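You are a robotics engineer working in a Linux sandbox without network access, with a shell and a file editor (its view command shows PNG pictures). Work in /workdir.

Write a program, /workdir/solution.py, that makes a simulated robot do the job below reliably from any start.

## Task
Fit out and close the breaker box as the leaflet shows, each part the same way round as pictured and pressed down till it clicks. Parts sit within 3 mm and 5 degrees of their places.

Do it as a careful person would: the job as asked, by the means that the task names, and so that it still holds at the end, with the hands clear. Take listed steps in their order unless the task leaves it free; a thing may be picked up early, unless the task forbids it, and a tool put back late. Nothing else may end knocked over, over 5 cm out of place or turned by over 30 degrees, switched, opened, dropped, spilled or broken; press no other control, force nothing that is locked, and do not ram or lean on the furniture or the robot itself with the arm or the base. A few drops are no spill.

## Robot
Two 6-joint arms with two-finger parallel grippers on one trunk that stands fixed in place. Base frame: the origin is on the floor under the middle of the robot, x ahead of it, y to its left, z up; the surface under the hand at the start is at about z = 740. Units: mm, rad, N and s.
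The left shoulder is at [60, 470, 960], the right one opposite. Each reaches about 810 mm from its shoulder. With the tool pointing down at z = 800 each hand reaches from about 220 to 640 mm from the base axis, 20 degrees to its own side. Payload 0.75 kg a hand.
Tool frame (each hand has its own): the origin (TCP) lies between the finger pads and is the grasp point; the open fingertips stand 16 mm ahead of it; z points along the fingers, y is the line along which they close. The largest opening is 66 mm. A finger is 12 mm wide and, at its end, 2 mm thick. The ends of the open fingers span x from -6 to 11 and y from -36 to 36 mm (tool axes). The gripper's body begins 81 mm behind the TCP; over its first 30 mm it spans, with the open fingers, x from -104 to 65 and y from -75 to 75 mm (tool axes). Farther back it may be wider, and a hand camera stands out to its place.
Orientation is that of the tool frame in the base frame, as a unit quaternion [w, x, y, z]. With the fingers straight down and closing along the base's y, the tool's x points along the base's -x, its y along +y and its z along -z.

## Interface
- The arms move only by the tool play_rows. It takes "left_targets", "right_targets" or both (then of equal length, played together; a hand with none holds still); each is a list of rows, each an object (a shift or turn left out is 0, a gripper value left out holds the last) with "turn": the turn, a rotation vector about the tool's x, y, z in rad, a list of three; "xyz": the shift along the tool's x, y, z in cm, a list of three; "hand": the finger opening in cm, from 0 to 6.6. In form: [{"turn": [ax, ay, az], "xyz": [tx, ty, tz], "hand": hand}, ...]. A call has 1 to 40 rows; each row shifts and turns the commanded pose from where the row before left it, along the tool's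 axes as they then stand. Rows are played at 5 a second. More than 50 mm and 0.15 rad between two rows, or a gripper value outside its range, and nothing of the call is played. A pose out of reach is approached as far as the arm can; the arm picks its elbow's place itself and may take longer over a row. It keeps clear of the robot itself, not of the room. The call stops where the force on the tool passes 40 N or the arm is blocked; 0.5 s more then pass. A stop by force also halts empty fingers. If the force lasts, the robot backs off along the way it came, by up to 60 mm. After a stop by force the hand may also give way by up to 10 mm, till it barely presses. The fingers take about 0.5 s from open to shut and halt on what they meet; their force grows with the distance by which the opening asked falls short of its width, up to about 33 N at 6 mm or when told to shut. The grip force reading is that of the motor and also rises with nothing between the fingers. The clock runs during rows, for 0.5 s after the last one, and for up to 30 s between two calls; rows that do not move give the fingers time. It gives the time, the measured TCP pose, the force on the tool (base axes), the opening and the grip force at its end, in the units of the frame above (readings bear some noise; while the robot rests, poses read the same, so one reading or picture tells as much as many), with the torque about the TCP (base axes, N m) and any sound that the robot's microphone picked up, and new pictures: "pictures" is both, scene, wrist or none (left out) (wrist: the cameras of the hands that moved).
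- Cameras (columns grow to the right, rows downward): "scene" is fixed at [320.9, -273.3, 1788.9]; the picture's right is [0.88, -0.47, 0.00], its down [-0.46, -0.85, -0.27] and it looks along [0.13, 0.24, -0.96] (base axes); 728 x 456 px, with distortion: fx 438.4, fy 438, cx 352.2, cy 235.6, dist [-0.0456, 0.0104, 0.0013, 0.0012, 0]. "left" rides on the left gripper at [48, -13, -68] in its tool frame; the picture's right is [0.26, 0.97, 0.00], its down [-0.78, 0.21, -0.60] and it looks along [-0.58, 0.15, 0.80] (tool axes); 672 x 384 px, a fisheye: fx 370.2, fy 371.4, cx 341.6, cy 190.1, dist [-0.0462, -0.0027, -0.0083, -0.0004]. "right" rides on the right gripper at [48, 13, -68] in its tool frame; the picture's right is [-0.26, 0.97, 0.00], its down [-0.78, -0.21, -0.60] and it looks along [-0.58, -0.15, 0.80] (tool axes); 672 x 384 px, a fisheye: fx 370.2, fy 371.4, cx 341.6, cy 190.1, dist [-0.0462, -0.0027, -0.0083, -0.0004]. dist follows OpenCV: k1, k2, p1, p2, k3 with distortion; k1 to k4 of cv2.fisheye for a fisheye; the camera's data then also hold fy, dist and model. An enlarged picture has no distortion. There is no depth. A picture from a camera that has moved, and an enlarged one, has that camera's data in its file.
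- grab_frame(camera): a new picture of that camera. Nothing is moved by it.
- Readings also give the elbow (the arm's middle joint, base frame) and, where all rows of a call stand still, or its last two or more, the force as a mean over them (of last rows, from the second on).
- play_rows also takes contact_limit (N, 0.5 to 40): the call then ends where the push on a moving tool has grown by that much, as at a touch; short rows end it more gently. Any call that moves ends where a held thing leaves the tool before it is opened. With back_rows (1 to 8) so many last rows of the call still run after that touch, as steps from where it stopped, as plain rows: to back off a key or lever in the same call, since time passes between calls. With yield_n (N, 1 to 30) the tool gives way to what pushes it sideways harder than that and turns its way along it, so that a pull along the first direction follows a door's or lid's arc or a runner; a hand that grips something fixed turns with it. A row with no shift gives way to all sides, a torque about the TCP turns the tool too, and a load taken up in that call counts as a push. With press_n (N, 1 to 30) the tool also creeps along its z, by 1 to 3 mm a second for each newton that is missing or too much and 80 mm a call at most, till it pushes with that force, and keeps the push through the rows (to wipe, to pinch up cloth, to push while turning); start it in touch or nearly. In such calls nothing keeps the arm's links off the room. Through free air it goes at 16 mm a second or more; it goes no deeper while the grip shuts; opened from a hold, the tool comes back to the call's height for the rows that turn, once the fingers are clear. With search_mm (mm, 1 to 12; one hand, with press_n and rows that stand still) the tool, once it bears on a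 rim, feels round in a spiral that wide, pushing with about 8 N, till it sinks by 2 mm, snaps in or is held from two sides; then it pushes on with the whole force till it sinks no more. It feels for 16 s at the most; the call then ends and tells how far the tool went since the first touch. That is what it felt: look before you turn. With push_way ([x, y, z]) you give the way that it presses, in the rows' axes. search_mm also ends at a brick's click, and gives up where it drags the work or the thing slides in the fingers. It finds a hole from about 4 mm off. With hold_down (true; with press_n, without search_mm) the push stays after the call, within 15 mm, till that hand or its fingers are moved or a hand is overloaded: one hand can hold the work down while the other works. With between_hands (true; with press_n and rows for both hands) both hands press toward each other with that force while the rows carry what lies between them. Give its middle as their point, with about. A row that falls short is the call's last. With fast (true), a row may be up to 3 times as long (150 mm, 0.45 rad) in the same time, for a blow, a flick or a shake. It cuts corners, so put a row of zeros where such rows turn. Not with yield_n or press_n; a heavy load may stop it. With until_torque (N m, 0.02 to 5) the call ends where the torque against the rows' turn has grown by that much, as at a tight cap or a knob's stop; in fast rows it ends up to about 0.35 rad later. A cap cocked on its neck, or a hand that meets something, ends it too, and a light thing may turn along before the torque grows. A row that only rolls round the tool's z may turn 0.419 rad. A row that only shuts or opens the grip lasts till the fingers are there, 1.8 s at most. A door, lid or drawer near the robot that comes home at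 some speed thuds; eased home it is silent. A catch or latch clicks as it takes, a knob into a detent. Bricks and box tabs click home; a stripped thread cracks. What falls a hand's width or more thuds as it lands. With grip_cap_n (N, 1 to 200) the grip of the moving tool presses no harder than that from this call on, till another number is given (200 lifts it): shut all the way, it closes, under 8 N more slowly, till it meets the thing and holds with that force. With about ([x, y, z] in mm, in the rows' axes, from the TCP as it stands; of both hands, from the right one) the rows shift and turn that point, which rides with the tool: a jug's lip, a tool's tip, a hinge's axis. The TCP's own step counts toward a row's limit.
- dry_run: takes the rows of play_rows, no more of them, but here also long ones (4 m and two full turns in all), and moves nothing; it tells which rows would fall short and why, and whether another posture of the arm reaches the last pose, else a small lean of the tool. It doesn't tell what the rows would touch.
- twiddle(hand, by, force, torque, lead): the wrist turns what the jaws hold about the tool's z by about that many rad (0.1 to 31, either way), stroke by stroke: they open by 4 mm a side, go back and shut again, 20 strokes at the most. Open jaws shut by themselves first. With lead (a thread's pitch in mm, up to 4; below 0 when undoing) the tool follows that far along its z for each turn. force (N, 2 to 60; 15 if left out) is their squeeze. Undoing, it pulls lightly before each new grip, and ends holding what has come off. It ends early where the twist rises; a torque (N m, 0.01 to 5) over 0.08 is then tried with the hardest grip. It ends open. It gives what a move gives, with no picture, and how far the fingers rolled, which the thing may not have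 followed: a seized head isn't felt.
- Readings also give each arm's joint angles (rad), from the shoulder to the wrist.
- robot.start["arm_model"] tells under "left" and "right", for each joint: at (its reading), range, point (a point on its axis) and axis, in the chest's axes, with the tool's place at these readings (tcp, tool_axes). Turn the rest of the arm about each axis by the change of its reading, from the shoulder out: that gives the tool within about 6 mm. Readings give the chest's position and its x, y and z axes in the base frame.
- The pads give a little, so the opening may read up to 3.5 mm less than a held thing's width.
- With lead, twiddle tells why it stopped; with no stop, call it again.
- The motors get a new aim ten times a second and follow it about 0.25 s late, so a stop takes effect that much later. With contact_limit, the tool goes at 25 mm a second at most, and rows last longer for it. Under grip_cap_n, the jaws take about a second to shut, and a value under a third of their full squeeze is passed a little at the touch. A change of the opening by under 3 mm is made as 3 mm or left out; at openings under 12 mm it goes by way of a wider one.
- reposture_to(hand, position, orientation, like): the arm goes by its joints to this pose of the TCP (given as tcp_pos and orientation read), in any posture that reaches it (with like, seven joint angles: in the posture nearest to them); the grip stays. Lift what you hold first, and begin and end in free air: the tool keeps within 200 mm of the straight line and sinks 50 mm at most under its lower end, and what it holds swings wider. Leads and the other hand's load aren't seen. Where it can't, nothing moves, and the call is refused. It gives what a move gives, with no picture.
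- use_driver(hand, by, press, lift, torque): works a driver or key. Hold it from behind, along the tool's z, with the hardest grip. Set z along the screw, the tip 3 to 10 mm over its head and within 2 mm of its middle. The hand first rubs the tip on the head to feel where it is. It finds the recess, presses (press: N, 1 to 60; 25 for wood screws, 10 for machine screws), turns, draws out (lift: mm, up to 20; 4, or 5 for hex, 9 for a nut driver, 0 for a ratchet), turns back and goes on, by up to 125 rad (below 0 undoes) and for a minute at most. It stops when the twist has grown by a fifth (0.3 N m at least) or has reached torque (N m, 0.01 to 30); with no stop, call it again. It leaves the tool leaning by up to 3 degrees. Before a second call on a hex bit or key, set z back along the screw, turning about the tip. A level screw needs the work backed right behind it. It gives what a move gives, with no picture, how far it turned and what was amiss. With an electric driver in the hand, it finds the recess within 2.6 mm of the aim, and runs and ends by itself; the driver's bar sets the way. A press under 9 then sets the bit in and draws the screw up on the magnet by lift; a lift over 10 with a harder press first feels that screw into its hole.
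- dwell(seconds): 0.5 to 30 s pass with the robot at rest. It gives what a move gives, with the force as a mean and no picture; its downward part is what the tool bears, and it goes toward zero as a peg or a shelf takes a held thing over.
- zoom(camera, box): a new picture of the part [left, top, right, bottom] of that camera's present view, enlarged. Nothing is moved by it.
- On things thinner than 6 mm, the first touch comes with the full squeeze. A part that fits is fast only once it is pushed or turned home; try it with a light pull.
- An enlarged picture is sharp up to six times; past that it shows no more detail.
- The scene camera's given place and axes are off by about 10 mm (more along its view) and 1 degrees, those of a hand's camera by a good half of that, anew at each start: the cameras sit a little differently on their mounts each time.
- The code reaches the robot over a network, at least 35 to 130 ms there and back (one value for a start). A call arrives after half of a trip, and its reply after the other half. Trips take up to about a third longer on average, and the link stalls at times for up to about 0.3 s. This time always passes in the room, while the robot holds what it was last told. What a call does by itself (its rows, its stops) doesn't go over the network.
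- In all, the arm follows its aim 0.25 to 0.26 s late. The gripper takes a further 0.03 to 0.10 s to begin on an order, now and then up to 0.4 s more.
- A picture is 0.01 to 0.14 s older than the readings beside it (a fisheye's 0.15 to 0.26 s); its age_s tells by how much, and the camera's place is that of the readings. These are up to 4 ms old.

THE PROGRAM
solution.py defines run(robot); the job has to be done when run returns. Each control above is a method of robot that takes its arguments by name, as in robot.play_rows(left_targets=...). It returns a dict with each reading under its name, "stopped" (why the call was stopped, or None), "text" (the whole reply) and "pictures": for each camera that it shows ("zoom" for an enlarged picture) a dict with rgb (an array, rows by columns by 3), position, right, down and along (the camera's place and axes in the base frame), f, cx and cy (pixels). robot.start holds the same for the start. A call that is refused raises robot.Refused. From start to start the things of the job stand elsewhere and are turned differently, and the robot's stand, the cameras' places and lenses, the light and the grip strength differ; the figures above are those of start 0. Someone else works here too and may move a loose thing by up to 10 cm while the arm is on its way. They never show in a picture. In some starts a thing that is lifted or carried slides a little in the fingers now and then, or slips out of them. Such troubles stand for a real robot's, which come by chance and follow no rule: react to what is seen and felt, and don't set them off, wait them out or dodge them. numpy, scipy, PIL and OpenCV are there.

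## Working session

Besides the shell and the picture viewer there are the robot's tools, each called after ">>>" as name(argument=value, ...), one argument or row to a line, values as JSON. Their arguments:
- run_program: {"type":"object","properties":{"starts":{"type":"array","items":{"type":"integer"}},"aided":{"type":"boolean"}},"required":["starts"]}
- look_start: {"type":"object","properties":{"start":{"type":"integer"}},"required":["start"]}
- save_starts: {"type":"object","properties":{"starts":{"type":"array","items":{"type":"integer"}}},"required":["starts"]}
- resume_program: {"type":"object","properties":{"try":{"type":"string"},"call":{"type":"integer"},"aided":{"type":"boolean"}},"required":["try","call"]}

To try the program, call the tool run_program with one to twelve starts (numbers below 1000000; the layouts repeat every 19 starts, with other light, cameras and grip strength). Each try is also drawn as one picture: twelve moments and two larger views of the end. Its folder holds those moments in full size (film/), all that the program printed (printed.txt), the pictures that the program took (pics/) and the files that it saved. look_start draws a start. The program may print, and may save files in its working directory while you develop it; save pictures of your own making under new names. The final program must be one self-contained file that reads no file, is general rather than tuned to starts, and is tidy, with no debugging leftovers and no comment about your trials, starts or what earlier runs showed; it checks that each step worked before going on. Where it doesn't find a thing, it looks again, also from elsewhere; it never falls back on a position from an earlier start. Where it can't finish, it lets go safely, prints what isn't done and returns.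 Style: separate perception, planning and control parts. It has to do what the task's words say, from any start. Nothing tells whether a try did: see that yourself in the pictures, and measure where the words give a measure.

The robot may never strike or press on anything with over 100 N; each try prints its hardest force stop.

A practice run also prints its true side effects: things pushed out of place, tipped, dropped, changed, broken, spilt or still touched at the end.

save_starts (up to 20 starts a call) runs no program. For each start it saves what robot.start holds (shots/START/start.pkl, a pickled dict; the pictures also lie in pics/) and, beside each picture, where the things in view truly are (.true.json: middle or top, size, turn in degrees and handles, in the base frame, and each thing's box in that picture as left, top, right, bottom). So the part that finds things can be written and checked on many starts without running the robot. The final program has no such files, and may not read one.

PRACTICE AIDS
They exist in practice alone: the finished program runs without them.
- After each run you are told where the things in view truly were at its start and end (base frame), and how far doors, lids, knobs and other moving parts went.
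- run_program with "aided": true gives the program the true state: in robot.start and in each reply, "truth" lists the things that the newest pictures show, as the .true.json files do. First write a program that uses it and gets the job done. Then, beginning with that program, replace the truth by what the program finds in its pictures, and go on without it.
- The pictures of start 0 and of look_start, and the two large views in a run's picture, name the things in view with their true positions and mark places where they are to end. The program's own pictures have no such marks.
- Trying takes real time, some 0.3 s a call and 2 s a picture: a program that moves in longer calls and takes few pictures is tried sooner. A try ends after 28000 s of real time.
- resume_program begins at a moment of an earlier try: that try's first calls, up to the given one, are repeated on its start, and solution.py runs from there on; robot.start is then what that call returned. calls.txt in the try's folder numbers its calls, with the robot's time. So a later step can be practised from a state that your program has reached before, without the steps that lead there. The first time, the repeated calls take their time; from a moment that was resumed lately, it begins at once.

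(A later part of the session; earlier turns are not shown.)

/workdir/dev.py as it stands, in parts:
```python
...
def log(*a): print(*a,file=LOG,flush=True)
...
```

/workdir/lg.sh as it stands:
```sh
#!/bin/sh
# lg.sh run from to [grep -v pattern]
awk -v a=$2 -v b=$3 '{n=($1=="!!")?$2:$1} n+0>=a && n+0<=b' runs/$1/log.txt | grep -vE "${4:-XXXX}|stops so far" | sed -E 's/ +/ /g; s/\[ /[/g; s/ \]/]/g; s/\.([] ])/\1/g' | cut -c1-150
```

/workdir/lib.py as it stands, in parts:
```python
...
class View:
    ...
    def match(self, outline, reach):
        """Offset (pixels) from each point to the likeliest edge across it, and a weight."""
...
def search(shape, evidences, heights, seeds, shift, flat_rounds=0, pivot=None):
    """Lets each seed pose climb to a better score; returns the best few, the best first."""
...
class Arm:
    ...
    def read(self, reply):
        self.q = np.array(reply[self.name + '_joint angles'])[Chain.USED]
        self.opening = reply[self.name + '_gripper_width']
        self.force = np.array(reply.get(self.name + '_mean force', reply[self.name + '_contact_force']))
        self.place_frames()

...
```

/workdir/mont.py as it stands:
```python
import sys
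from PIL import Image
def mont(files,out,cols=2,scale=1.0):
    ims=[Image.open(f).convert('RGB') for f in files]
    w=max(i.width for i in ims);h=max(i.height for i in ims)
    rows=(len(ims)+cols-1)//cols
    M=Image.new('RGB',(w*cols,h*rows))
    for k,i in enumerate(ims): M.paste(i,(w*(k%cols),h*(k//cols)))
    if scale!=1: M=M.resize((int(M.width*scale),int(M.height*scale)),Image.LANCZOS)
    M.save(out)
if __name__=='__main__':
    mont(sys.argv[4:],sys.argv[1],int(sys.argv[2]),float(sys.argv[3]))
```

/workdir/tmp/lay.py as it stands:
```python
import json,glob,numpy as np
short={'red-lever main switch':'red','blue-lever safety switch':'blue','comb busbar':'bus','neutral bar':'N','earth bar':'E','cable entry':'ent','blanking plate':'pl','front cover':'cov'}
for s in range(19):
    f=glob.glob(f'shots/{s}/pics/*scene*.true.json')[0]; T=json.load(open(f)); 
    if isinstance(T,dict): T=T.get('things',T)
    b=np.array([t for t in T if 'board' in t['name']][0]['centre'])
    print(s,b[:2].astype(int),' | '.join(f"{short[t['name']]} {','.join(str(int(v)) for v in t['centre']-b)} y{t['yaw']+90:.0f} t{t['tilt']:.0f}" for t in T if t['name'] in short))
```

```bash
cd /workdir && ./lg.sh 023_start55 0 45 "lower|glance|held" | cut -c1-110 | tail -14; ls runs/023_start55/*.jpg | head -3; python3 mont.py tmp/m.png 1 1 runs/023_start55/v0151.jpg; sed -n 52,224p src/e_search.py
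```

```text
27 fit [1] [0.8] [0.8] [0] 0.12
28 fit [1] [0.7] [0.7] [0] 0.14
29 fit [1] [0.7] [0.7] [0.9] 0.29
30 fit [0.9] [1] [1] [1] 0.43
31 fit [1] [0.7] [0.7] [0.9] 0.30
32 fit [1] [1] [1] [1] 0.62
33 fit [1] [1] [1] [0.1] 0.22
34 fit [1] [1] [1] [0.1] 0.23
35 fit [1] [0.9] [0.9] [1] 0.53
35 survey v35 <cover [70 -280 30] t0/0 err [-0 -0 0.2] dy-0> <main sw [129 304 18] t90/90 err [-0 -0.2 -0.2]> 
39 calibration v39
42 calibration v42
45 calibration v45
END {'reposture_to': array([20 , 15.7]), 'zoom': array([105 , 74.3]), 'play_rows': array([125 , 229.5])}
runs/023_start55/v0035.jpg
runs/023_start55/v0039.jpg
runs/023_start55/v0042.jpg
def near_board(points):
    """A weight that is 1 on the board and fades beside it."""
    return 1 / (1 + ((np.maximum(abs(points[..., :2]) - (190, 440), 0) / 70) ** 2).sum(-1))


class Evidence:
    """What a view shows that the known bodies do not account for."""

    def __init__(self, view, bodies, step=3):
        self.view, self.step, self.grid = view, step, view.grid(step)
        placed = view.placed(bodies)
        hit, depth, facing = view.cast(placed, self.grid.reshape(-1, 2))
        self.depth = np.float32(depth.reshape(self.grid.shape[:2]))
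        self.materials = np.array([p[1].material for p in placed] + [WOOD])[hit].reshape(self.depth.shape)
        self.owners = np.array([p[0] for p in placed] + [-1])[hit].reshape(self.depth.shape)
        upright = (facing @ view.camera.world[2, :3] < 0.5).reshape(self.depth.shape) & (self.materials != WOOD)
        self.explained = np.maximum.reduce([self.materials == OTHER, view.likeness(self.materials, self.grid),
                                            upright * view.likeness(SHADE, self.grid)])
        self.maps = {}

    def gain(self, material, blur):
        """For each cell, the worth of covering it with a lit face and with one that may be in shade."""
        if (material, blur) not in self.maps:
            lit = self.view.likeness(material, self.grid) * (1 - 0.5 * self.explained) - 0.15 - 0.35 * self.explained
            shaded = np.maximum(lit, 0.8 * self.view.likeness(SHADE, self.grid) - 0.6)
            self.maps[material, blur] = [cv2.GaussianBlur(g, (0, 0), blur).ravel() for g in (lit, shaded)]
        return self.maps[material, blur]

    def edges(self, blur):
        """For each of eight directions: how near each cell is to an edge that runs that way."""
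        if blur not in self.maps:
            gu, gv = self.view.gradient
            uu, uv, vv = (cv2.blur(cv2.transform(p, np.ones((1, 3))), (self.step | 1,) * 2)[::self.step, ::self.step]
                          [:self.depth.shape[0], :self.depth.shape[1]] for p in (gu * gu, gu * gv, gv * gv))
            layers = []
            for angle in np.arange(8) * np.float32(np.pi / 8):
                across = np.float32(np.sin(angle) ** 2 * uu - np.sin(2 * angle) * uv + np.cos(angle) ** 2 * vv)
                contrast = np.sqrt(np.maximum(6 * across - 5 * (uu + vv), 0))
                layers.append(cv2.GaussianBlur(cv2.dilate(contrast / (contrast + 0.1), disc(blur)), (0, 0), blur))
            self.maps[blur] = np.reshape(layers, (8, -1))
        return self.maps[blur]

    def cells(self, in_camera, points):
        """For each pose and point: its cell in the grid, whether it shows there, and its ray."""
        x, y, z = apply_all(in_camera, points)
        x, y, (rows, columns) = x / np.maximum(z, 1), y / np.maximum(z, 1), self.depth.shape
        u, v = (np.float32(self.view.f / self.step) * c + np.float32(middle / self.step + 0.5)
                for c, middle in zip((x, y), self.view.centre))
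        inside = (u >= 0) & (u < columns) & (v >= 0) & (v < rows)
        cells = (v.astype(np.int32) * columns + u.astype(np.int32)) * inside
        return cells, inside & (z < self.depth.ravel()[cells] + 6), x, y

    def viewpoints(self, shape, poses):
        in_camera = inv(self.view.camera.world) @ poses
        eye = -np.einsum('nji,nj->ni', in_camera[:, :3, :3], in_camera[:, :3, 3]) - shape.middle
        return np.float32(in_camera), eye, (eye @ SIGHT_LINES.T).argmax(1)

    def exposed(self, shape, poses):
        """For each pose and each point of the shape's faces: its cell, and how much of it shows."""
        in_camera, eye, line = self.viewpoints(shape, poses)
        cells, shows, _, _ = self.cells(in_camera, shape.points)
        planes = np.c_[shape.normals, ((shape.middle - shape.points) * shape.normals).sum(1)]
        facing = np.float32(np.c_[eye, np.ones(len(eye))] / np.linalg.norm(eye, axis=1)[:, None]) @ np.float32(planes.T)
        return cells, shape.exposure[line] * np.maximum(facing, 0) * shows

    def colour_score(self, shape, poses, blur=0.6):
        """How much more of the picture is accounted for if the shape lies in each of the poses."""
        cells, weight = self.exposed(shape, poses)
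        materials, layer = np.unique(shape.materials, return_inverse=True)
        gains = np.concatenate([self.gain(m, blur) for m in materials])
        layer = 2 * layer + (poses[:, 2, :3] @ shape.normals.T < 0.5)
        return (weight * gains[layer, cells]).sum(1) / (0.5 + 0.5 * weight.sum(1))

    def edge_score(self, shape, poses, blur):
        in_camera, _, line = self.viewpoints(shape, poses)
        cells, shows, x, y = self.cells(in_camera, shape.edge_points)
        dx, dy, dz = in_camera[:, :3, shape.edge_axes].transpose(1, 0, 2)
        direction = (np.arctan2(dy - y * dz, dx - x * dz) * (8 / np.pi) + 16.5).astype(np.int32) & 7
        return (shape.edge_exposure[line] * np.where(shows, self.edges(blur)[direction, cells], 0.15)).sum(1)

    def score(self, shape, poses, blur=0.6):
        return self.colour_score(shape, poses, blur) + self.edge_score(shape, poses, blur)

    def support(self, part):
        """The share of the part that shows, and how well its mark, its body and all round it fit in colour."""
        placed, shape = self.view.placed([part]), part.shape
        hit, depth, facing = self.view.cast(placed, self.grid.reshape(-1, 2))
        shows = (hit >= 0) & (depth < self.depth.ravel() + 6)
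        if not shows.any():
            return 0, 0, 0, 0
        materials, pixels = np.array([p[1].material for p in placed])[hit[shows]], self.grid.reshape(-1, 2)[shows]
        weight = np.where(facing[shows] @ self.view.camera.world[2, :3] < 0.5, 0.3, 1)
        like = self.view.likeness(materials, pixels)
        groups = [weight * (materials == m) for m in (shape.mark, shape.material)]
        inner, outer = (cv2.dilate(np.uint8(hit >= 0).reshape(self.depth.shape), disc(r)) for r in (3, 6))
        outline = cv2.convexHull(np.float32(self.view.project(apply(part.world, shape.corners))))
        return (min(shows.sum() * self.step ** 2 / cv2.contourArea(outline), 1),
                *[(w @ like + 0.2) / (w.sum() + 0.6) for w in groups],
                (self.explained * (outer - inner)).sum() / ((outer - inner).sum() + 1))

    def leads(self, shape, material, count):
        """Pixels at which one material of the shape may be, the likeliest first."""
        fresh = 1 - cv2.dilate(self.explained, disc(0.8))
        per_mm = self.view.f / self.step / np.percentile(self.depth, 25)

        def share(of, size):
            return cv2.GaussianBlur(fresh * self.view.likeness(of, self.grid), (0, 0), size * per_mm)

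        size = np.sqrt(shape.areas[material] / 4)
        response = share(material, size / 5) - 0.8 * share(material, min(size, 50))
        response *= np.minimum(1, 8 * share(shape.material, shape.radius / 2))
        response *= near_board(self.view.on_plane(self.grid, 20))
        peaks = response >= cv2.dilate(response, disc(np.clip(size / 2, 12, 25) * per_mm))
        peaks &= response > max(0.015, 0.15 * response.max())
        return self.grid[peaks][np.argsort(-response[peaks])[:count]]


def lay_down(shape, poses, heights):
    """The poses lowered onto the relief, and how far (rad) the part could still tip from each."""
    x, y, z = apply_all(poses, shape.skin)
    air = z - heights.ravel()[Relief.cells(x, y)]
    drop = air.min(1, keepdims=True)
    air, x, y = air - drop + 0.3, x - x.mean(1, keepdims=True), y - y.mean(1, keepdims=True)
    hinges = np.float32(unit(poses[:, :2, :3].transpose(2, 0, 1) + 1e-6)).transpose(0, 2, 1)[..., None]
    slopes = [(c * y - s * x) / air for c, s in (*hinges, (0, 1), (1, 0))]
    prop = np.min([np.minimum(s.max(1), -s.min(1)) for s in slopes], axis=0)
    return shifted(poses, -drop * Z), np.arctan2(1, np.maximum(prop, 1))


def search(shape, evidences, heights, seeds, shift, flat_rounds=0, pivot=None):
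    """Lets each seed pose climb to a better score; returns the best few, the best first."""
    rng, pivot = np.random.default_rng(0), shape.middle if pivot is None else pivot
    for stage in range(flat_rounds + 6):
        brood, shrink = np.clip(800 // len(seeds), 8, 60), 0.72 ** stage
        poses = np.repeat(seeds, brood, 0)
        steps = rng.normal(size=(len(poses), 6)) * [shift, shift, 0, 7 * DEG, 7 * DEG, 12 * DEG] * shrink
        steps[::1 if stage < flat_rounds else 2, 3:5] = steps[::brood] = 0
        poses = pose(poses[:, :3] @ np.r_[pivot, 1] + steps[:, :3],
                     Rotation.from_rotvec(steps[:, 3:]).as_matrix() @ poses[:, :3, :3]) @ pose(-pivot)
        poses, tipping = lay_down(shape, poses, heights)
        scores = np.mean([e.score(shape, poses, 1.5 if stage < 3 else 0.6) for e in evidences], 0)
        scores -= 0.4 * tipping + 0.4 * shape.oddness(poses)
        best = scores.reshape(-1, brood).argmax(1) + brood * np.arange(len(seeds))
        seeds = poses[best[np.argsort(-scores[best])[:max(len(seeds) * 3 // 5, 10)]]]
    return seeds


def guess_poses(shape, material, evidence, heights, pixel):
    """The best score for the shape with that material near a pixel, and the poses that come near it."""
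    points, level = shape.points[shape.materials == material], 20
    centre = points.mean(0)
    for _ in range(3):
        seeds = pose(evidence.view.on_plane(pixel, level), shape.turns) @ pose(-centre)
        level = lay_down(shape, seeds, heights)[0][:, 2:3] @ np.r_[centre, 1]
    seeds = search(shape, [evidence], heights, seeds, 2 + points.std(0).max() / 3, 2, centre)
    return evidence.score(shape, seeds[:1])[0], seeds


def guess_stands(shape, evidence):
    """Scores and poses for the shape standing between each pair of the board's rails that fits it."""
    pairs = [pose([x, y, 0], YAWS[::6]) for x, y, gap in STANDS if shape.material == WHITE and 0 < gap - shape.high[1] < 1.2]
    return [(evidence.score(shape, pair).max(), pair) for pair in pairs]


def unlike_poses(shape, poses, count):
    kept = []
    for candidate in poses:
        gaps = [apart(k, shape.nearest(candidate, k)) for k in kept]
        if all(shift > 2 or turn > 6 * DEG for shift, turn in gaps):
            kept.append(candidate)
    return kept[:count]
```

View /workdir/tmp/m.png

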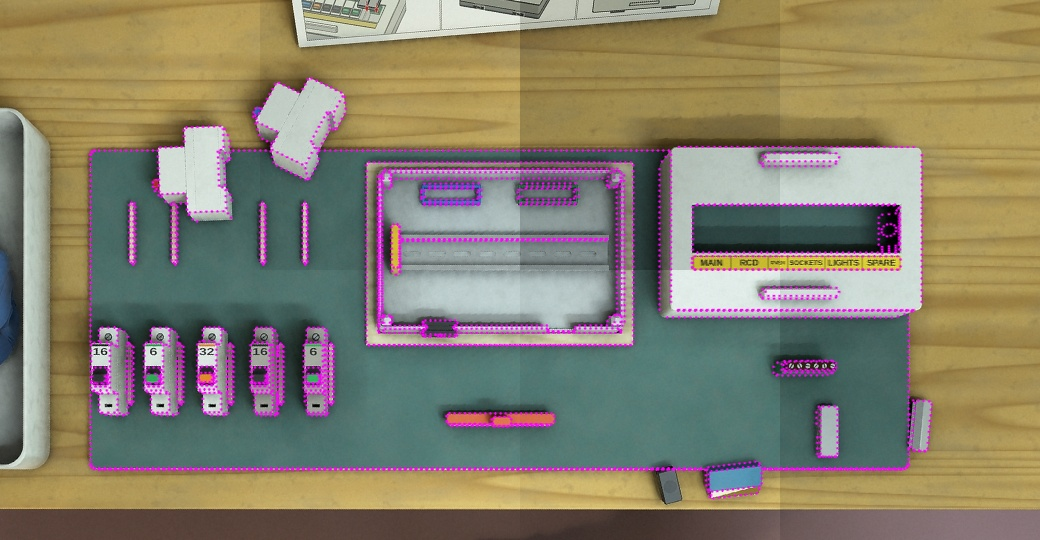

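```bash
cd /workdir && grep -E "=====|SETBACK" runs/023_start56/log.txt | cut -c1-90 | tail -11; ./lg.sh 023_start56 1195 1300 "lower|glance|travel" | cut -c1-130
```

```text
1060 ===== t=1502 real=1585 cpu=105 mem=268 busbar
1097 ===== t=1555 real=1641 cpu=108 mem=268 cover
1152 ===== t=1639 real=1718 cpu=111 mem=268 blanking plate
1187 SETBACK the blanking plate has turned in the fingers
1257 ===== t=1772 real=1844 cpu=120 mem=268 blanking plate
1266 SETBACK the blanking plate is not where it was
1287 SETBACK the blanking plate is not where it was
1308 SETBACK the blanking plate is not where it was
1329 SETBACK the blanking plate is not where it was
1350 SETBACK the blanking plate is not where it was
1371 SETBACK the blanking plate is not where it was
1196 held 0.43 0.43 0.22 0.12 0.31 12.01
1196 carrying <blankin [95 -194 18] t0/3 err [1.1 0.9 -6.2] dy-0> v1196
1196 lined up [-0.9 0.9 -0.1]
1216 fit [0.1] [0.9] [0.9] [0.9] 0.65
1217 fit [1] [0.9] [0.9] [0.3] 0.22
1218 fit [1] [1] [1] [0.4] 0.12
1219 fit [1] [0.9] [0.9] [0.3] 0.21
1220 fit [0.4] [0.7] [0.7] [0.7] 0.56
1220 survey v1220 <blankin [-94 -413 5] t19/18 err [-0.4 2.5 0.2] dy3> <blankin [-118 428 -2] t0/0 err [-211.6 625.9 -8.1] dy36>
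1226 fit [1 1] [1 0.7] [1 0.7] [0.9 1] 0.42
1226 lying <blankin [-95 -414 4] t18/18 err [-0.7 0.8 -0.5] dy2> v1226 right 17.60 2.01
1231 at grasp [0.2 -0.6 -0.3] [-2.2 -0.3 4.2]
1232 gripped 17.60 16.50 [-0.1 -0.9 -0.3]
1235 held 0.29 0.32 0.21 0.10 0.97 3.08
1235 carrying <blankin [-92 -414 38] t18/18 err [0 0.1 -0.4] dy2> v1235
1235 shift in hand [-0.1 -0 0 0.1 0.2 -0.4]
1235 put True [54.2 -72.4 66.2] [0 -0 1]
1240 held 0.27 0.28 0.12 0.22 1.31 14.41
1240 carrying <blankin [54 -74 80] t1/3 err [1.1 -0.2 -1.8] dy1> v1240
1248 lined up [0.1 0.3 0.5]
1253 press 10.00 [-0.4 0.7 -0.7] [-0.7 1 12.3] 16.50
 !! 1254 ['heard: snap'] None
1254 press 14.00 [-0.4 0.4 -2.2] [-7.1 -7.1 15.7] 16.50
1257 ===== t=1772 real=1844 cpu=120 mem=268 blanking plate
1266 fit [1 0.4] [0 0.7] [0 0.7] [0.6 0.6] 0.25
1266 fit [1] [0.3] [0.3] [0.5] 0.02
1266 absent <blankin [-118 428 -2] t0/0 err [-171.6 499.9 -74.1] dy1> v1266
1266 SETBACK the blanking plate is not where it was
1281 fit [0.5] [0.7] [0.7] [0.6] 0.59
1281 survey v1281 <blankin [-112 428 -2] t0/0 err [-166.1 499.8 -74.1] dy1>
1287 fit [1 0.5] [0 0.7] [0 0.7] [0.6 0.6] 0.25
1287 fit [1] [0.3] [0.3] [0.5] 0.02
1287 absent <blankin [-112 428 -2] t0/0 err [-166.1 499.8 -74.1] dy1> v1287
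1287 SETBACK the blanking plate is not where it was
```

```bash
cd /workdir && ./lg.sh 023_start56 1152 1190 "lower|glance" | cut -c1-130; python3 mont.py tmp/m.png 1 1 runs/023_start56/v1281.jpg
```

```text
1152 ===== t=1639 real=1718 cpu=111 mem=268 blanking plate
1155 travel left [0.5 -0.2 1.6] reach 360.38
1158 travel right [-0.7 0.6 0.3] reach 311.19
1160 fit [1 1] [1 0.9] [1 0.9] [1 1] 0.53
1160 lying <blankin [-122 -325 6] t4/0 err [-0.4 0.2 0.1] dy-0> v1160 right 50.00 1.95
1165 at grasp [-0.1 0.1 0.9] [2.9 0.3 -4.3]
1166 gripped 50.00 48.90 [-0.3 0.1 0.6]
1169 held 0.40 0.39 0.22 0.37 0.77 13.93
1169 carrying <blankin [-122 -325 37] t4/0 err [-0.2 -0.3 -0.2] dy-0> v1169
1169 shift in hand [0.3 0.2 -0.1 -0 0.1 0.2]
1169 put True [54.6 -72.2 66] [-0 0 1]
1171 travel right [-2.2 1.7 -2.3] reach 572.54
1175 held 0.30 0.31 0.44 0.34 1.22 25.21
1175 carrying <blankin [55 -93 69] t17/4 err [-0.2 -20.8 -13.2] dy0> v1175
1181 held 0.12 0.12 0.24 0.48 0.47 25.33
1181 carrying <blankin [55 -54 94] t29/20 err [0 2.5 -6.4]> v1181
1187 held 0.24 0.34 0.29 0.08 0.25 7.70
1187 carrying <blankin [52 -75 78] t3/6 err [0.9 0.2 -7] dy0> v1187
1187 SETBACK the blanking plate has turned in the fingers
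```

View /workdir/tmp/m.png

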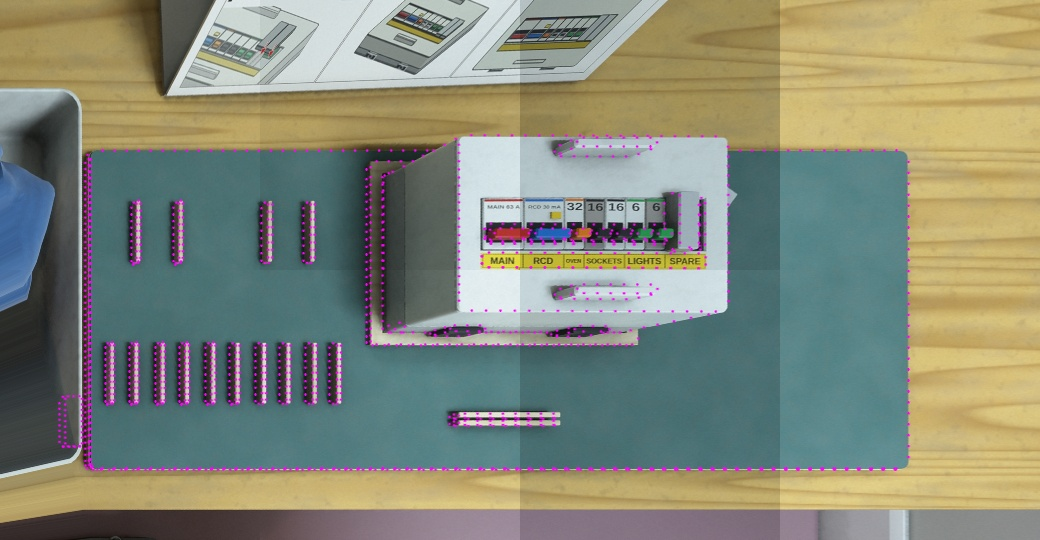

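```bash
cd /workdir && grep -E "glance" runs/023_start66/log.txt | awk 'NR%8==0' | sed -E 's/ +/ /g; s/\[ /[/g; s/glance.*base//' | tail -16 | xargs; ./lg.sh 023_start66 1240 1262 "lower|glance" | cut -c1-230; grep -E "=====" runs/023_start66/log.txt | awk '{print $1,$7,$8}' | xargs
```

```text
61 [55.2 0. -0.1] [-0. 0.2 -0.1] 174 [54.3 1. -0.1] [-0. 0.2 0.1] 241 [54.1 1. -0.1] [-0. 0.3 -0.1] 332 [54.3 1.2 -0. ] [-0. 0.3 -0.4] 444 [54.1 -0.2 -0. ] [-0. 0.4 0.2] 544 [-18.2 -0.9 3.9] [-0. 2.7 0.2] 638 [-17.6 -0.5 3.9] [-0. 2.8 0.2] 715 [-18. -0.2 3.9] [-0. 2.8 -0.1] 786 [-17.6 -0.5 3.9] [-0. 2.8 -0. ] 859 [-17.7 -0.9 3.9] [-0. 2.8 0.1] 934 [-17.6 -0.8 4. ] [-0. 3.2 -0. ] 1025 [-18.8 0.7 4. ] [-0. 3.5 -0.4] 1112 [-19.9 1.2 4.1] [0. 3.4 -0.9] 1187 [-20.7 1.3 4.2] [-0.1 3.3 -1.2]
1240 ===== t=1861 real=1847 cpu=112 mem=267 busbar
1241 SETBACK there is no hold on the busbar
1247 travel right [-0.2 -0.1 2.1] reach 371.34
1256 fit [0.9] [0.9] [0.9] [0.9] 0.28
1256 survey v1256 <cover [128 -292 30] t0/0 err [0.1 -0.3 0.1] dy0> <busbar [-110 0 15] t5/0 err [2.2 0 -0.4] dy-0> <blankin [-123 -325 6] t2/0 err [-
1257 SETBACK there is no hold on the busbar
61 cable entry 285 cable entry 517 neutral bar 608 earth bar 681 main switch 772 safety switch 891 orange breaker 928 black breaker 1004 black breaker 1077 green breaker 1144 green breaker 1240 busbar
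```

```bash
cd /workdir && python3 tmp/lay.py | grep -E "^ ?(12|16|8)\b" | cut -c1-700; sed -E 's/\([^)]*\)//g' tmp/t9.log; ls shots | xargs; ls tmp/det*.png | xargs
```

```text
8 [540  70] N -60,-205,15 y0 t0 | E -60,-300,15 y0 t0 | ent -147,-156,7 y90 t90 | ent -176,-97,2 y24 t120 | red 146,285,18 y52 t90 | blue 169,200,16 y90 t99 | bus -112,0,15 y0 t0 | cov 70,-280,30 y0 t0 | pl -122,-325,6 y0 t0 | pl -140,-431,1 y181 t90
12 [540 -30] N -60,-205,15 y0 t0 | E -60,-300,15 y0 t0 | ent -65,-47,7 y-74 t90 | ent -174,-122,-1 y178 t90 | red 158,317,18 y90 t80 | blue 161,227,18 y90 t86 | bus -112,0,15 y0 t0 | cov 70,-280,30 y0 t0 | pl -122,-325,6 y0 t0 | pl -145,-423,3 y84 t13
16 [590  70] N -60,-205,15 y0 t0 | E -60,-300,15 y0 t0 | ent -152,-168,7 y54 t90 | ent -122,-250,9 y0 t0 | red 148,311,18 y86 t90 | blue 148,223,18 y103 t90 | bus -112,0,15 y0 t0 | cov 70,-280,30 y0 t0 | pl -122,-325,6 y0 t0 | pl -101,-413,5 y25 t30
0 14s cab:1R cab:5RR [75] neu:8RL [0] ear:4R mai:9LRL saf:9LR ora:5L bla:5LR bla:5LR gre:4R gre:5LR bus:12RRR cov:2R bla:2R bla:2R
1 11s cab:5RL cab:6RR [75] neu:6RL ear:6RR mai:1L saf:12LR ora:3L bla:4L bla:6LL gre:7LR gre:10LLR bus:2L cov:2R bla:3R bla:3R
2 12s cab:6RR cab:8RRR neu:12RL ear:1R mai:1L saf:7LR ora:3L bla:4L bla:4LR gre:2R gre:4LR bus:2R cov:1R bla:2R bla:2R
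3 13s cab:1R cab:5RR [75] neu:12LL [0] ear:4R mai:9LRL saf:8LR ora:6LR bla:5LR bla:5LR gre:4R gre:5LR bus:2R cov:2R bla:2R bla:2R
4 8s cab:1L cab:1R neu:4RL ear:5RL mai:5LL saf:8LLL ora:2L bla:2L bla:2L gre:2L gre:2L bus:2L cov:2R bla:3R bla:3R
5 11s cab:4RL cab:6RR [75] neu:6RL ear:8RR mai:1L saf:7LL ora:3L bla:4L bla:6LL gre:6LR gre:8LR bus:2L cov:2R bla:3R bla:3R
7 9s cab:2R cab:2R neu:3R ear:1R mai:2L saf:7LR ora:4L bla:2R bla:4LR gre:1R gre:4LR bus:1R cov:1R bla:2R bla:5R
8 10s cab:5RL cab:7RL [75] neu:5RL ear:7RL mai:13LLL saf:14LRLL ora:2L bla:2L bla:2L gre:3L gre:4L bus:1L cov:2R bla:5R bla:7R
9 14s cab:6RL cab:6RR [75] neu:10RL ear:3R mai:14LLL saf:17LLR ora:3L bla:4L bla:6LL gre:6LR gre:9LLR bus:2L cov:2R bla:3R bla:3R
11 10s cab:6RL cab:6RR [75] neu:7RL ear:6R mai:1L saf:17LLL ora:3L bla:4L bla:6LL gre:6LR gre:8LR bus:2L cov:2R bla:3R bla:3R
13 10s cab:2L cab:8RRL neu:5RL [75] ear:6R mai:10LLL saf:5LL ora:2L bla:2L bla:2L gre:2L gre:2L bus:15RLL cov:2R bla:3R bla:2R
14 13s cab:1R cab:7RR neu:7RL ear:2R mai:5LR saf:6LR ora:3L bla:4R bla:4LR gre:2R gre:4LR bus:2R cov:1R bla:2R bla:2R
15 10s cab:3RL cab:5RR [40] neu:5RL ear:4R mai:9LRL saf:2L ora:2L bla:3L bla:4L gre:4L gre:5LR bus:2L cov:2R bla:2R bla:2R
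17 12s cab:4RL cab:10RRL [75] neu:8RL ear:7RL mai:11LLL saf:14LRLL ora:2L bla:2L bla:2L gre:3L gre:4L bus:1L cov:2R bla:5R bla:9R
0 1 10 11 12 13 14 15 16 17 18 2 3 4 5 6 7 8 9
tmp/det0.png tmp/det1.png tmp/det11.png tmp/det12.png tmp/det13.png tmp/det14.png tmp/det15.png tmp/det17.png tmp/det2.png tmp/det3.png tmp/det4.png tmp/det5.png tmp/det7.png tmp/det8.png tmp/det9.png
```

View /workdir/tmp/det12.png

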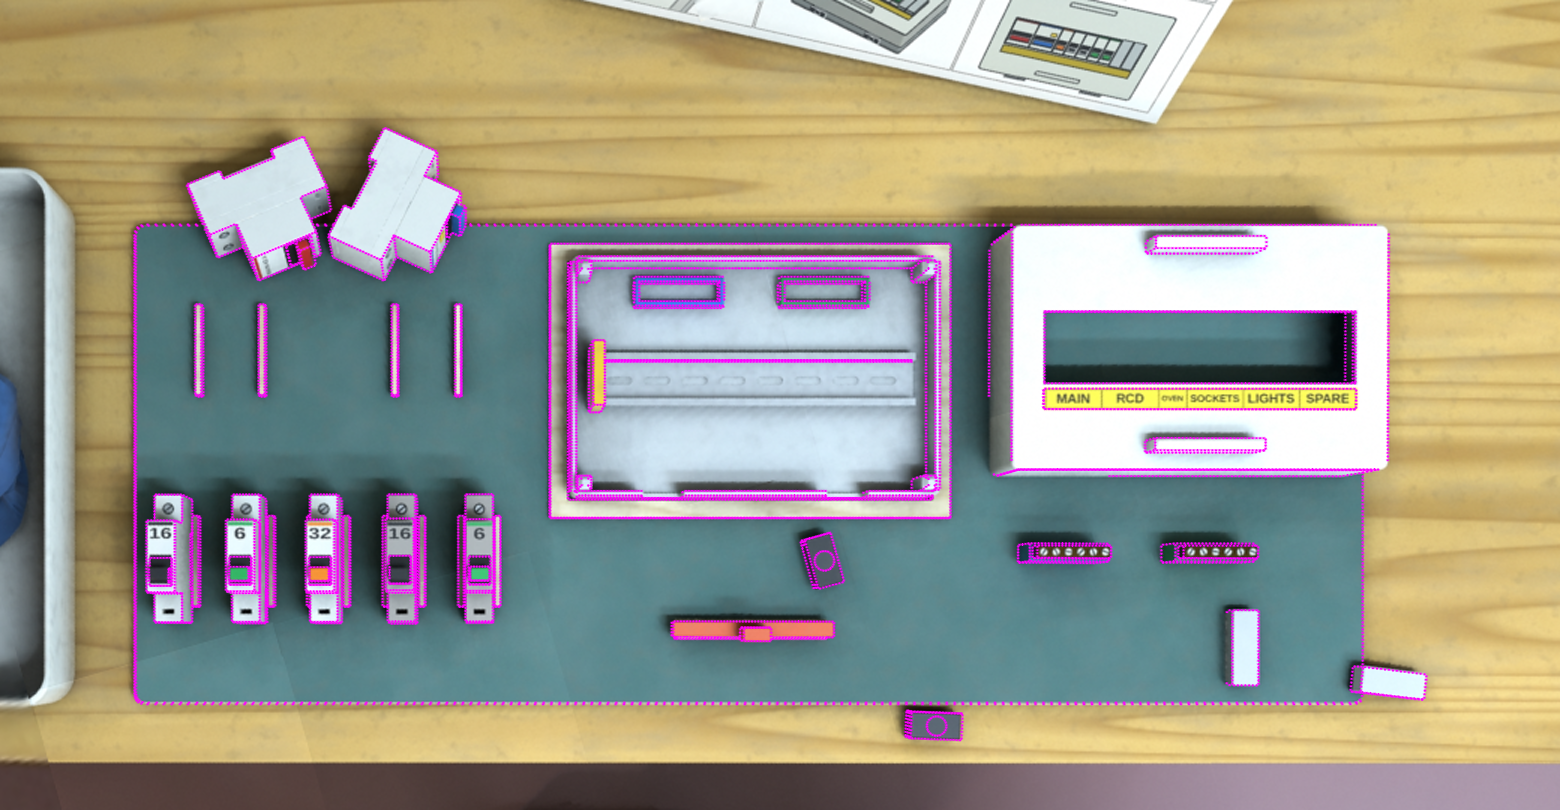

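```bash
cd /workdir && cat > tmp/slip.py <<'EOF'
import glob,re,sys,numpy as np
for f in sorted(sum([glob.glob(f'runs/{r}_*/log.txt') for r in sys.argv[1:]],[])):
    L=open(f).read().split('\n')
    for a,b in zip(L,L[1:]):
        m=re.match(r'(\d+) +held (.*)',a)
        if not m or 'err' not in b: continue
        v=list(map(float,m[2].split())); e=np.array(re.search(r'err \[(.*?)\]',b)[1].split(),float); t=re.search(r' t(\d+)/(\d+)',b); dt=abs(int(t[1])-int(t[2])); dt=min(dt,abs(180-int(t[1])-int(t[2]))) if 'cable' in b else dt
        acc=max(v[1:3])>1.25*v[0]+0.03
        if acc or np.linalg.norm(e)>5 or dt>9: print(f[5:16],m[1],re.search('<(\w+)',b)[1],'ACC' if acc else '   ',v,e,dt)
EOF
python3 tmp/slip.py 019 023 2>/dev/null | sed 's/_start/ /; s/, / /g' | awk '{k=$2; if (c[k]++<5) print}' | cut -c1-100
```

```text
019 38 324 cable     [0.26 0.28 0.16 0.62 4.36 10.81] [ 7.4  2.8 -4.8] 19
019 38 329 cable     [0.23 0.31 0.19 0.09 4.54 0.42] [-0.1  6.9 -5.6] 18
019 38 349 cable ACC [0.23 0.36 0.39 0.33 7.72 8.15] [-0.3  3.  -2.7] 0
019 38 406 busbar ACC [0.14 0.29 0.26 1.72 2.41 2.93] [-0.2  0.2  1.1] 0
019 38 616 main ACC [0.25 0.42 0.41 0.93 2.37 2.54] [0.3 0.1 0.4] 0
019 39 507 earth ACC [0.35 0.42 0.48 1.59 2.63 2.0] [ 1.   0.4 -0.3] 3
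019 40 629 black ACC [0.13 0.43 0.21 2.29 7.27 8.43] [ 0.1 -0.3 -0.1] 0
019 40 640 black ACC [0.21 0.41 0.34 3.53 6.03 7.31] [ 0.6 -0.2  0.3] 1
019 40 989 blankin ACC [0.34 0.46 0.29 0.16 1.87 14.16] [ 0.7 -1.3  0.5] 1
019 41 77 cable ACC [0.27 0.45 0.42 0.57 2.37 5.31] [-1.4  2.   0.9] 2
019 42 818 blankin ACC [0.3 0.43 0.25 0.35 2.23 13.43] [-0.2 -0.8 -0.6] 4
019 43 170 cable ACC [0.22 0.34 0.34 0.14 3.06 2.98] [0.3 1.2 0.2] 0
019 43 482 earth ACC [0.25 0.44 0.39 1.16 3.17 4.25] [0.6 0.1 0.1] 2
019 43 675 black ACC [0.1 0.35 0.34 0.19 4.84 4.97] [-0.2 -0.2  0.2] 1
019 43 1088 blankin ACC [0.31 0.35 0.45 0.4 1.42 23.77] [  0.3 -20.6  -9.8] 17
019 43 1093 blankin ACC [0.13 0.12 0.33 0.31 1.01 25.4] [ 0.4  1.7 -1.5] 12
019 46 146 cable ACC [0.15 0.3 0.23 0.35 3.07 19.9] [0.1 1.  0.8] 7
019 46 153 cable ACC [0.32 0.44 0.27 0.19 2.68 19.52] [ 0.8 -1.1 -1.7] 3
019 46 323 cable     [0.39 0.43 0.4 0.99 2.48 1.13] [ 1.9 -4.6 -1.6] 1
019 46 331 cable ACC [0.28 0.42 0.34 0.62 3.02 0.81] [2.9 0.6 0.5] 0
019 47 180 cable ACC [0.41 0.57 0.33 1.28 1.26 5.92] [-0.2 -0.3  0.9] 2
019 48 226 earth ACC [0.38 0.53 0.39 0.63 2.48 6.59] [0.1 0.2 0.5] 5
023 49 81 cable ACC [0.36 0.53 0.28 0.48 0.5 23.04] [0.3 0.  0.9] 0
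023 49 224 cable ACC [0.17 0.44 0.34 0.56 2.89 21.92] [ 0.2 -0.2  1.8] 1
023 49 444 neutral ACC [0.1 0.38 0.25 0.45 4.12 7.92] [ 0.4 -0.6  0.6] 1
023 49 912 busbar ACC [0.28 0.44 0.25 1.11 3.18 7.74] [-0.   0.2 -0.9] 1
023 51 245 cable ACC [0.32 0.45 0.24 0.87 2.3 9.46] [ 0.  -2.6 -2.2] 3
023 51 270 cable ACC [0.34 0.4 0.52 1.14 1.97 6.48] [ 2.7 -0.  -2. ] 17
023 51 274 cable     [0.41 0.38 0.43 0.47 1.42 4.13] [-1.2 -0.2 -3.6] 18
023 51 299 cable ACC [0.33 0.47 0.39 0.47 0.44 6.62] [-0.8 -0.2  1.3] 1
023 51 971 blankin ACC [0.35 0.41 0.47 0.55 1.27 1.35] [-0.1  0.8 -1.7] 6
023 52 285 cable ACC [0.22 0.41 0.25 0.33 2.87 17.77] [-0.2  0.6 -1.9] 4
023 52 430 earth ACC [0.2 0.36 0.28 0.82 1.44 19.75] [0.  0.5 0.5] 1
023 52 609 orange ACC [0.09 0.33 0.33 1.18 4.1 4.16] [ 0.9 -0.5  0.1] 1
023 53 142 cable ACC [0.26 0.37 0.3 0.48 3.38 8.72] [ 1.  -2.2 -2.5] 2
023 53 382 main ACC [0.39 0.55 0.31 2.25 2.1 3.92] [ 1.1 -0.5  0.6] 0
023 56 116 cable ACC [0.26 0.44 0.24 0.09 3.0 15.8] [ 0.8 -2.2 -1.6] 2
023 56 350 cable ACC [0.35 0.53 0.32 0.32 1.0 14.55] [0.8 0.8 0.7] 1
023 56 450 cable ACC [0.26 0.51 0.38 0.34 3.55 3.29] [ 0.5  1.2 -0.6] 2
023 56 1175 blankin ACC [0.3 0.31 0.44 0.34 1.22 25.21] [ -0.2 -20.8 -13.2] 13
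023 56 1181 blankin ACC [0.12 0.12 0.24 0.48 0.47 25.33] [ 0.   2.5 -6.4] 9
023 58 283 cable ACC [0.35 0.35 0.47 0.32 0.3 8.71] [ 0.4  6.  -2.6] 13
023 58 287 cable     [0.36 0.45 0.3 0.15 4.22 7.54] [ 0.2 -0.9 -5. ] 13
023 58 406 neutral ACC [0.18 0.28 0.19 0.09 2.48 3.95] [-0.2  0.9  0.4] 0
023 58 633 safety ACC [0.23 0.38 0.35 1.16 6.25 8.9] [ 0.   0.4 -0. ] 2
023 58 711 black ACC [0.09 0.33 0.34 1.06 7.17 7.43] [-0.1 -1.6 -0.7] 0
023 63 123 cable ACC [0.27 0.52 0.15 0.23 2.85 12.6] [-0.6  2.3  0.4] 2
023 64 163 neutral ACC [0.29 0.41 0.35 1.08 1.98 2.4] [ 1.3 -0.3 -0.6] 1
023 64 609 busbar ACC [0.25 0.39 0.36 0.8 1.87 6.09] [ 1.5 -0.1  0. ] 0
023 66 186 cable ACC [0.26 0.42 0.17 0.39 2.39 19.99] [ 1.2 -1.8 -0.3] 0
023 66 702 main ACC [0.31 0.43 0.42 1.16 1.31 1.65] [ 0.7 -0.1 -0.2] 1
```

```bash
cd /workdir && ./lg.sh 023_start53 650 682 "held|travel" | cut -c1-110; grep SETBACK runs/023_start5[28]/log.txt | cut -c10-80
```

```text
652 glance right 0.39 1025 [0.6 0.3 -0.4] base [15.6 1 3.1] [-0 2.4 -0]
655 lower 9.10 [-0.7 0.5 7.3] [-8.5 -6.8 2.9]
656 lower 6.42 [-0.6 0.7 7.9] [-11.2 -10.7 0.3]
657 lower 3.73 [-0.7 0.6 1.1] [-11.1 -10.7 0.4]
658 lower 1.05 [-0.5 0.4 1.1] [-3.6 -4.1 1.1]
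659 lower -1.63 [-0 -0.2 -1.8] [-6.2 -5.7 3.3]
660 lower -4.32 [0.7 0.1 -1.4] [-9.4 -9.5 5.6]
661 lower -7.00 [2.9 0.5 -1.1] [-5.4 -5.5 6.3]
662 press 10.00 [3.7 -2.3 -1.3] [1.7 0.7 12.1] 0.00
663 press 13.83 [2.1 -2.2 -1.5] [-3.3 -4.8 16.5] 0.00
664 press 17.67 [2.4 -3.1 -1.7] [2.3 1.7 21.1] 0.00
665 press 21.50 [2.3 -3.2 -1.8] [5 3.7 23.6] 0.00
666 press 25.33 [2 -3.5 -2] [7.8 5.4 27.6] 0.00
667 press 29.17 [1.4 -3.3 -2.2] [6.9 5.6 30.9] 0.00
668 press 33.00 [0.3 -4.3 -1.8] [5.1 5.6 34.7] 0.00
670 SETBACK the green breaker does not click
start52/log.txt:125 SETBACK the fingers did not take hold as planned
start52/log.txt:227 SETBACK the cable entry does not click
start52/log.txt:768 SETBACK the orange breaker does not click
start58/log.txt:223 SETBACK the cable entry does not click
start58/log.txt:866 SETBACK the green breaker does not click
```

```bash
cd /workdir && ./lg.sh 023_start53 620 648 "held|travel" | cut -c1-110; ./lg.sh 023_start53 684 690 "held|travel|fit" | cut -c1-200;  ./lg.sh 023_start52 722 745 "held|travel|glance" | cut -c1-110
```

```text
623 glance left 0.43 439 [-0.4 -0 -0.6] base [16.1 0.3 3.1] [-0.1 2.3 0]
623 carrying <green b [16 -41 115] t3/3 err [0.9 -0.7 0.5] dy0> v623
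624 lined up [0.8 0.4 -0.6]
628 glance left 0.34 780 [-0.2 0.1 -0.5] base [16.2 0.4 3.1] [-0.1 2.4 0.1]
628 carrying <green b [19 -35 53] t3/2 err [0.6 0.4 0.7] dy0> v628
629 lined up [-0.1 -0.3 1.2]
630 lower 8.54 [-0.6 -0.4 6.6] [-2.8 2.9 1.6]
631 lower 5.90 [-1.1 0.4 5.1] [-0.4 0.3 0.8]
632 lower 3.27 [0.5 -0.9 4.7] [-10 8.5 3.6]
633 lower 0.63 [0.8 -1.9 4.8] [1.5 0.1 4.7]
634 lower -2.00 [-0 -2.2 3.4] [-0.4 -0.4 7.1]
635 wiggle 0 [-1.2 -1 2.7] [16.7 -16.2 -1.7] 44.10
636 press 10.00 [-1.7 -0.7 0.6] [4.5 -3.6 12.9] 44.40
637 press 14.00 [-1.7 -0.7 0.6] [2 -3.7 14.6] 44.10
638 press 18.00 [-1.8 -0.6 0.5] [11.4 -9.3 19.2] 44.10
639 press 22.00 [-1.8 -0.6 0.5] [-5.1 2.1 22.3] 44.10
640 press 26.00 [-0.9 -0.2 0.3] [-2.3 0.4 26.2] 44.10
641 press 30.00 [-1 0.7 -0.3] [-4.6 2 28.9] 44.40
685 survey v685 <cover [70 -280 30] t0/0 err [0.8 -1.1 0] dy-0> <green b [-65 330 35] t2/0 err [1.1 -0.8 0.4] dy0> <green b [17 -37 42] t4/2 err [1.1 
732 lower 10.44 [0.2 0.8 11.9] [0.2 -0.7 3.6]
733 lower 7.53 [0.5 0.7 8.2] [-0.4 -0.1 2.7]
734 lower 4.63 [0.4 0.7 6] [-3.7 -1.5 3.5]
735 lower 1.72 [0.7 -0.2 1.5] [-2.6 -2.3 3.4]
736 lower -1.19 [0.6 -0.5 -0.8] [-5.3 -3.1 3.7]
737 lower -4.09 [1.3 -0.1 -0.9] [-9.5 -7.6 6.2]
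738 lower -7.00 [2.1 0.4 -1.4] [-4.7 -2.9 7.4]
739 press 10.00 [1.6 0.9 -1.5] [5.1 2.6 9.4] 0.00
740 press 13.83 [0.4 0.4 -2.1] [2.7 2.6 12.8] 0.00
741 press 17.67 [0.8 -0.7 -2.3] [7.4 5.4 14.8] 0.00
742 press 21.50 [0.8 -0.7 -2.3] [4.7 3.6 18.7] 0.00
743 press 25.33 [0.3 -0.7 -2.5] [9.2 7.9 20.2] 0.00
744 press 29.17 [0.1 -0.8 -2.5] [6.6 5.8 23.9] 0.00
745 press 33.00 [0.2 -1 -2.5] [5.4 3.4 28.3] 0.00
```

```bash
cd /workdir && ./lg.sh 023_start52 700 720 "held|travel|glance" | cut -c1-110; grep -E "^685 survey" runs/023_start53/log.txt | grep -oE "<green b \[ ?17[^>]*>"; grep -E "^78[0-9] survey" runs/023_start52/log.txt | grep -oE "<orange[^>]*>"; ./lg.sh 023_start58 826 850 "held|travel|glance" | cut -c1-110;  grep -E "^88[0-9] survey" runs/023_start58/log.txt | grep -oE "<green[^>]*>"; ls runs/023_start53/pics | awk -F_ '$1+0>=683 && $1+0<=686' | xargs;  ls runs/023_start52/pics | awk -F_ '$1+0>=780 && $1+0<=785' | xargs; cat util.py | grep -A8 "def callpic"
```

```text
706 lower 11.86 [0.6 -0.6 14] [0.7 -0.7 4]
707 lower 9.17 [-0.7 0.3 6.2] [-13.8 10.8 2.2]
708 lower 6.47 [1.5 -1.8 8.3] [4.3 -3.1 0.9]
709 lower 3.78 [-1.1 1 1.3] [-15.2 11.8 2.7]
710 lower 1.08 [0 -0.3 2.1] [-1.8 1.4 0.9]
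711 lower -1.61 [0.4 -0.8 -0.4] [-8.1 5.7 2.4]
712 lower -4.31 [0.2 0.3 -4.2] [-13 9 2.6]
713 lower -7.00 [1.1 -1.4 -5.9] [4.8 -2.3 6.2]
714 press 10.00 [1.1 -1.1 -6.1] [4.6 -4.2 9.9] 0.00
715 press 13.83 [1.7 -0.1 -6.8] [10.7 -8.8 14.4] 0.00
716 press 17.67 [1.6 -0.2 -6.3] [-3.1 0.1 16.7] 0.00
717 press 21.50 [0.7 -0.1 -7.6] [5.4 -5 18.9] 0.00
718 press 25.33 [0.7 0.2 -7] [9 -7.3 22.7] 0.00
719 press 29.17 [1 0.9 -7.6] [-3.7 3.2 27.1] 0.00
720 press 33.00 [1 1.2 -7.5] [13.8 -10.8 28.6] 0.00
<green b [ 17. -37.  42.] t4/2 err [ 1.1 -0.9 -2.8] dy-0>
<orange  [54. 18. 39.] t1/0 err [ 0.8  3.9 -2.3] dy1>
826 lined up [-0.4 -0.7 0.2]
827 lower 7.78 [1 0.6 8.5] [-5.3 3.6 -3]
828 lower 5.34 [-0.8 -1.1 5.7] [-5.9 3.6 2.3]
829 lower 2.89 [-0.5 -0.3 2.9] [-16 11.4 4.2]
830 lower 0.45 [-0.9 -0.9 2.7] [-7.7 6.8 5.4]
831 lower -2.00 [-0.4 -1.5 2.6] [-17.1 12.7 6.7]
832 wiggle 0 [-2.1 -0.6 -1.4] [18.9 -14.4 -3.1] 44.30
833 press 10.00 [-1.2 -0.6 -1.8] [-10.6 7.9 13.5] 44.30
834 press 14.00 [-1.2 -0.6 -2] [-9.2 6.3 17.1] 44.30
835 press 18.00 [-1.4 -0.3 -2.2] [-10.5 5.9 19.1] 44.30
836 press 22.00 [-1.4 -0.3 -2.2] [7.7 -6.8 22.6] 44.30
837 press 26.00 [-1.4 -0.3 -2.2] [-0.6 -1.2 25.8] 44.30
838 press 30.00 [-0.3 0.3 -3.1] [11 -9.4 28] 44.30
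<green b [-65. 330.  36.] t1/0 err [ 0.1 -0.2  0.7] dy0>
<green b [-17. -42.  43.] t5/3 err [ 0.9 -0.1 -2.5] dy0>

781_zoom.json 781_zoom.png
def callpic(run,n):
    """picture taken by call n"""
    L=[l for l in open(f'runs/{run}/calls.txt') if ' zoom' in l or 'zoom(' in l]
    F=sorted(glob.glob(f'runs/{run}/pics/*_zoom.png'),key=lambda f:int(f.split('/')[-1].split('_')[0]))
    return pic(f'runs/{run}',F[[int(l.split()[0]) for l in L].index(n)-len(L)].split('/')[-1][:-4])
```

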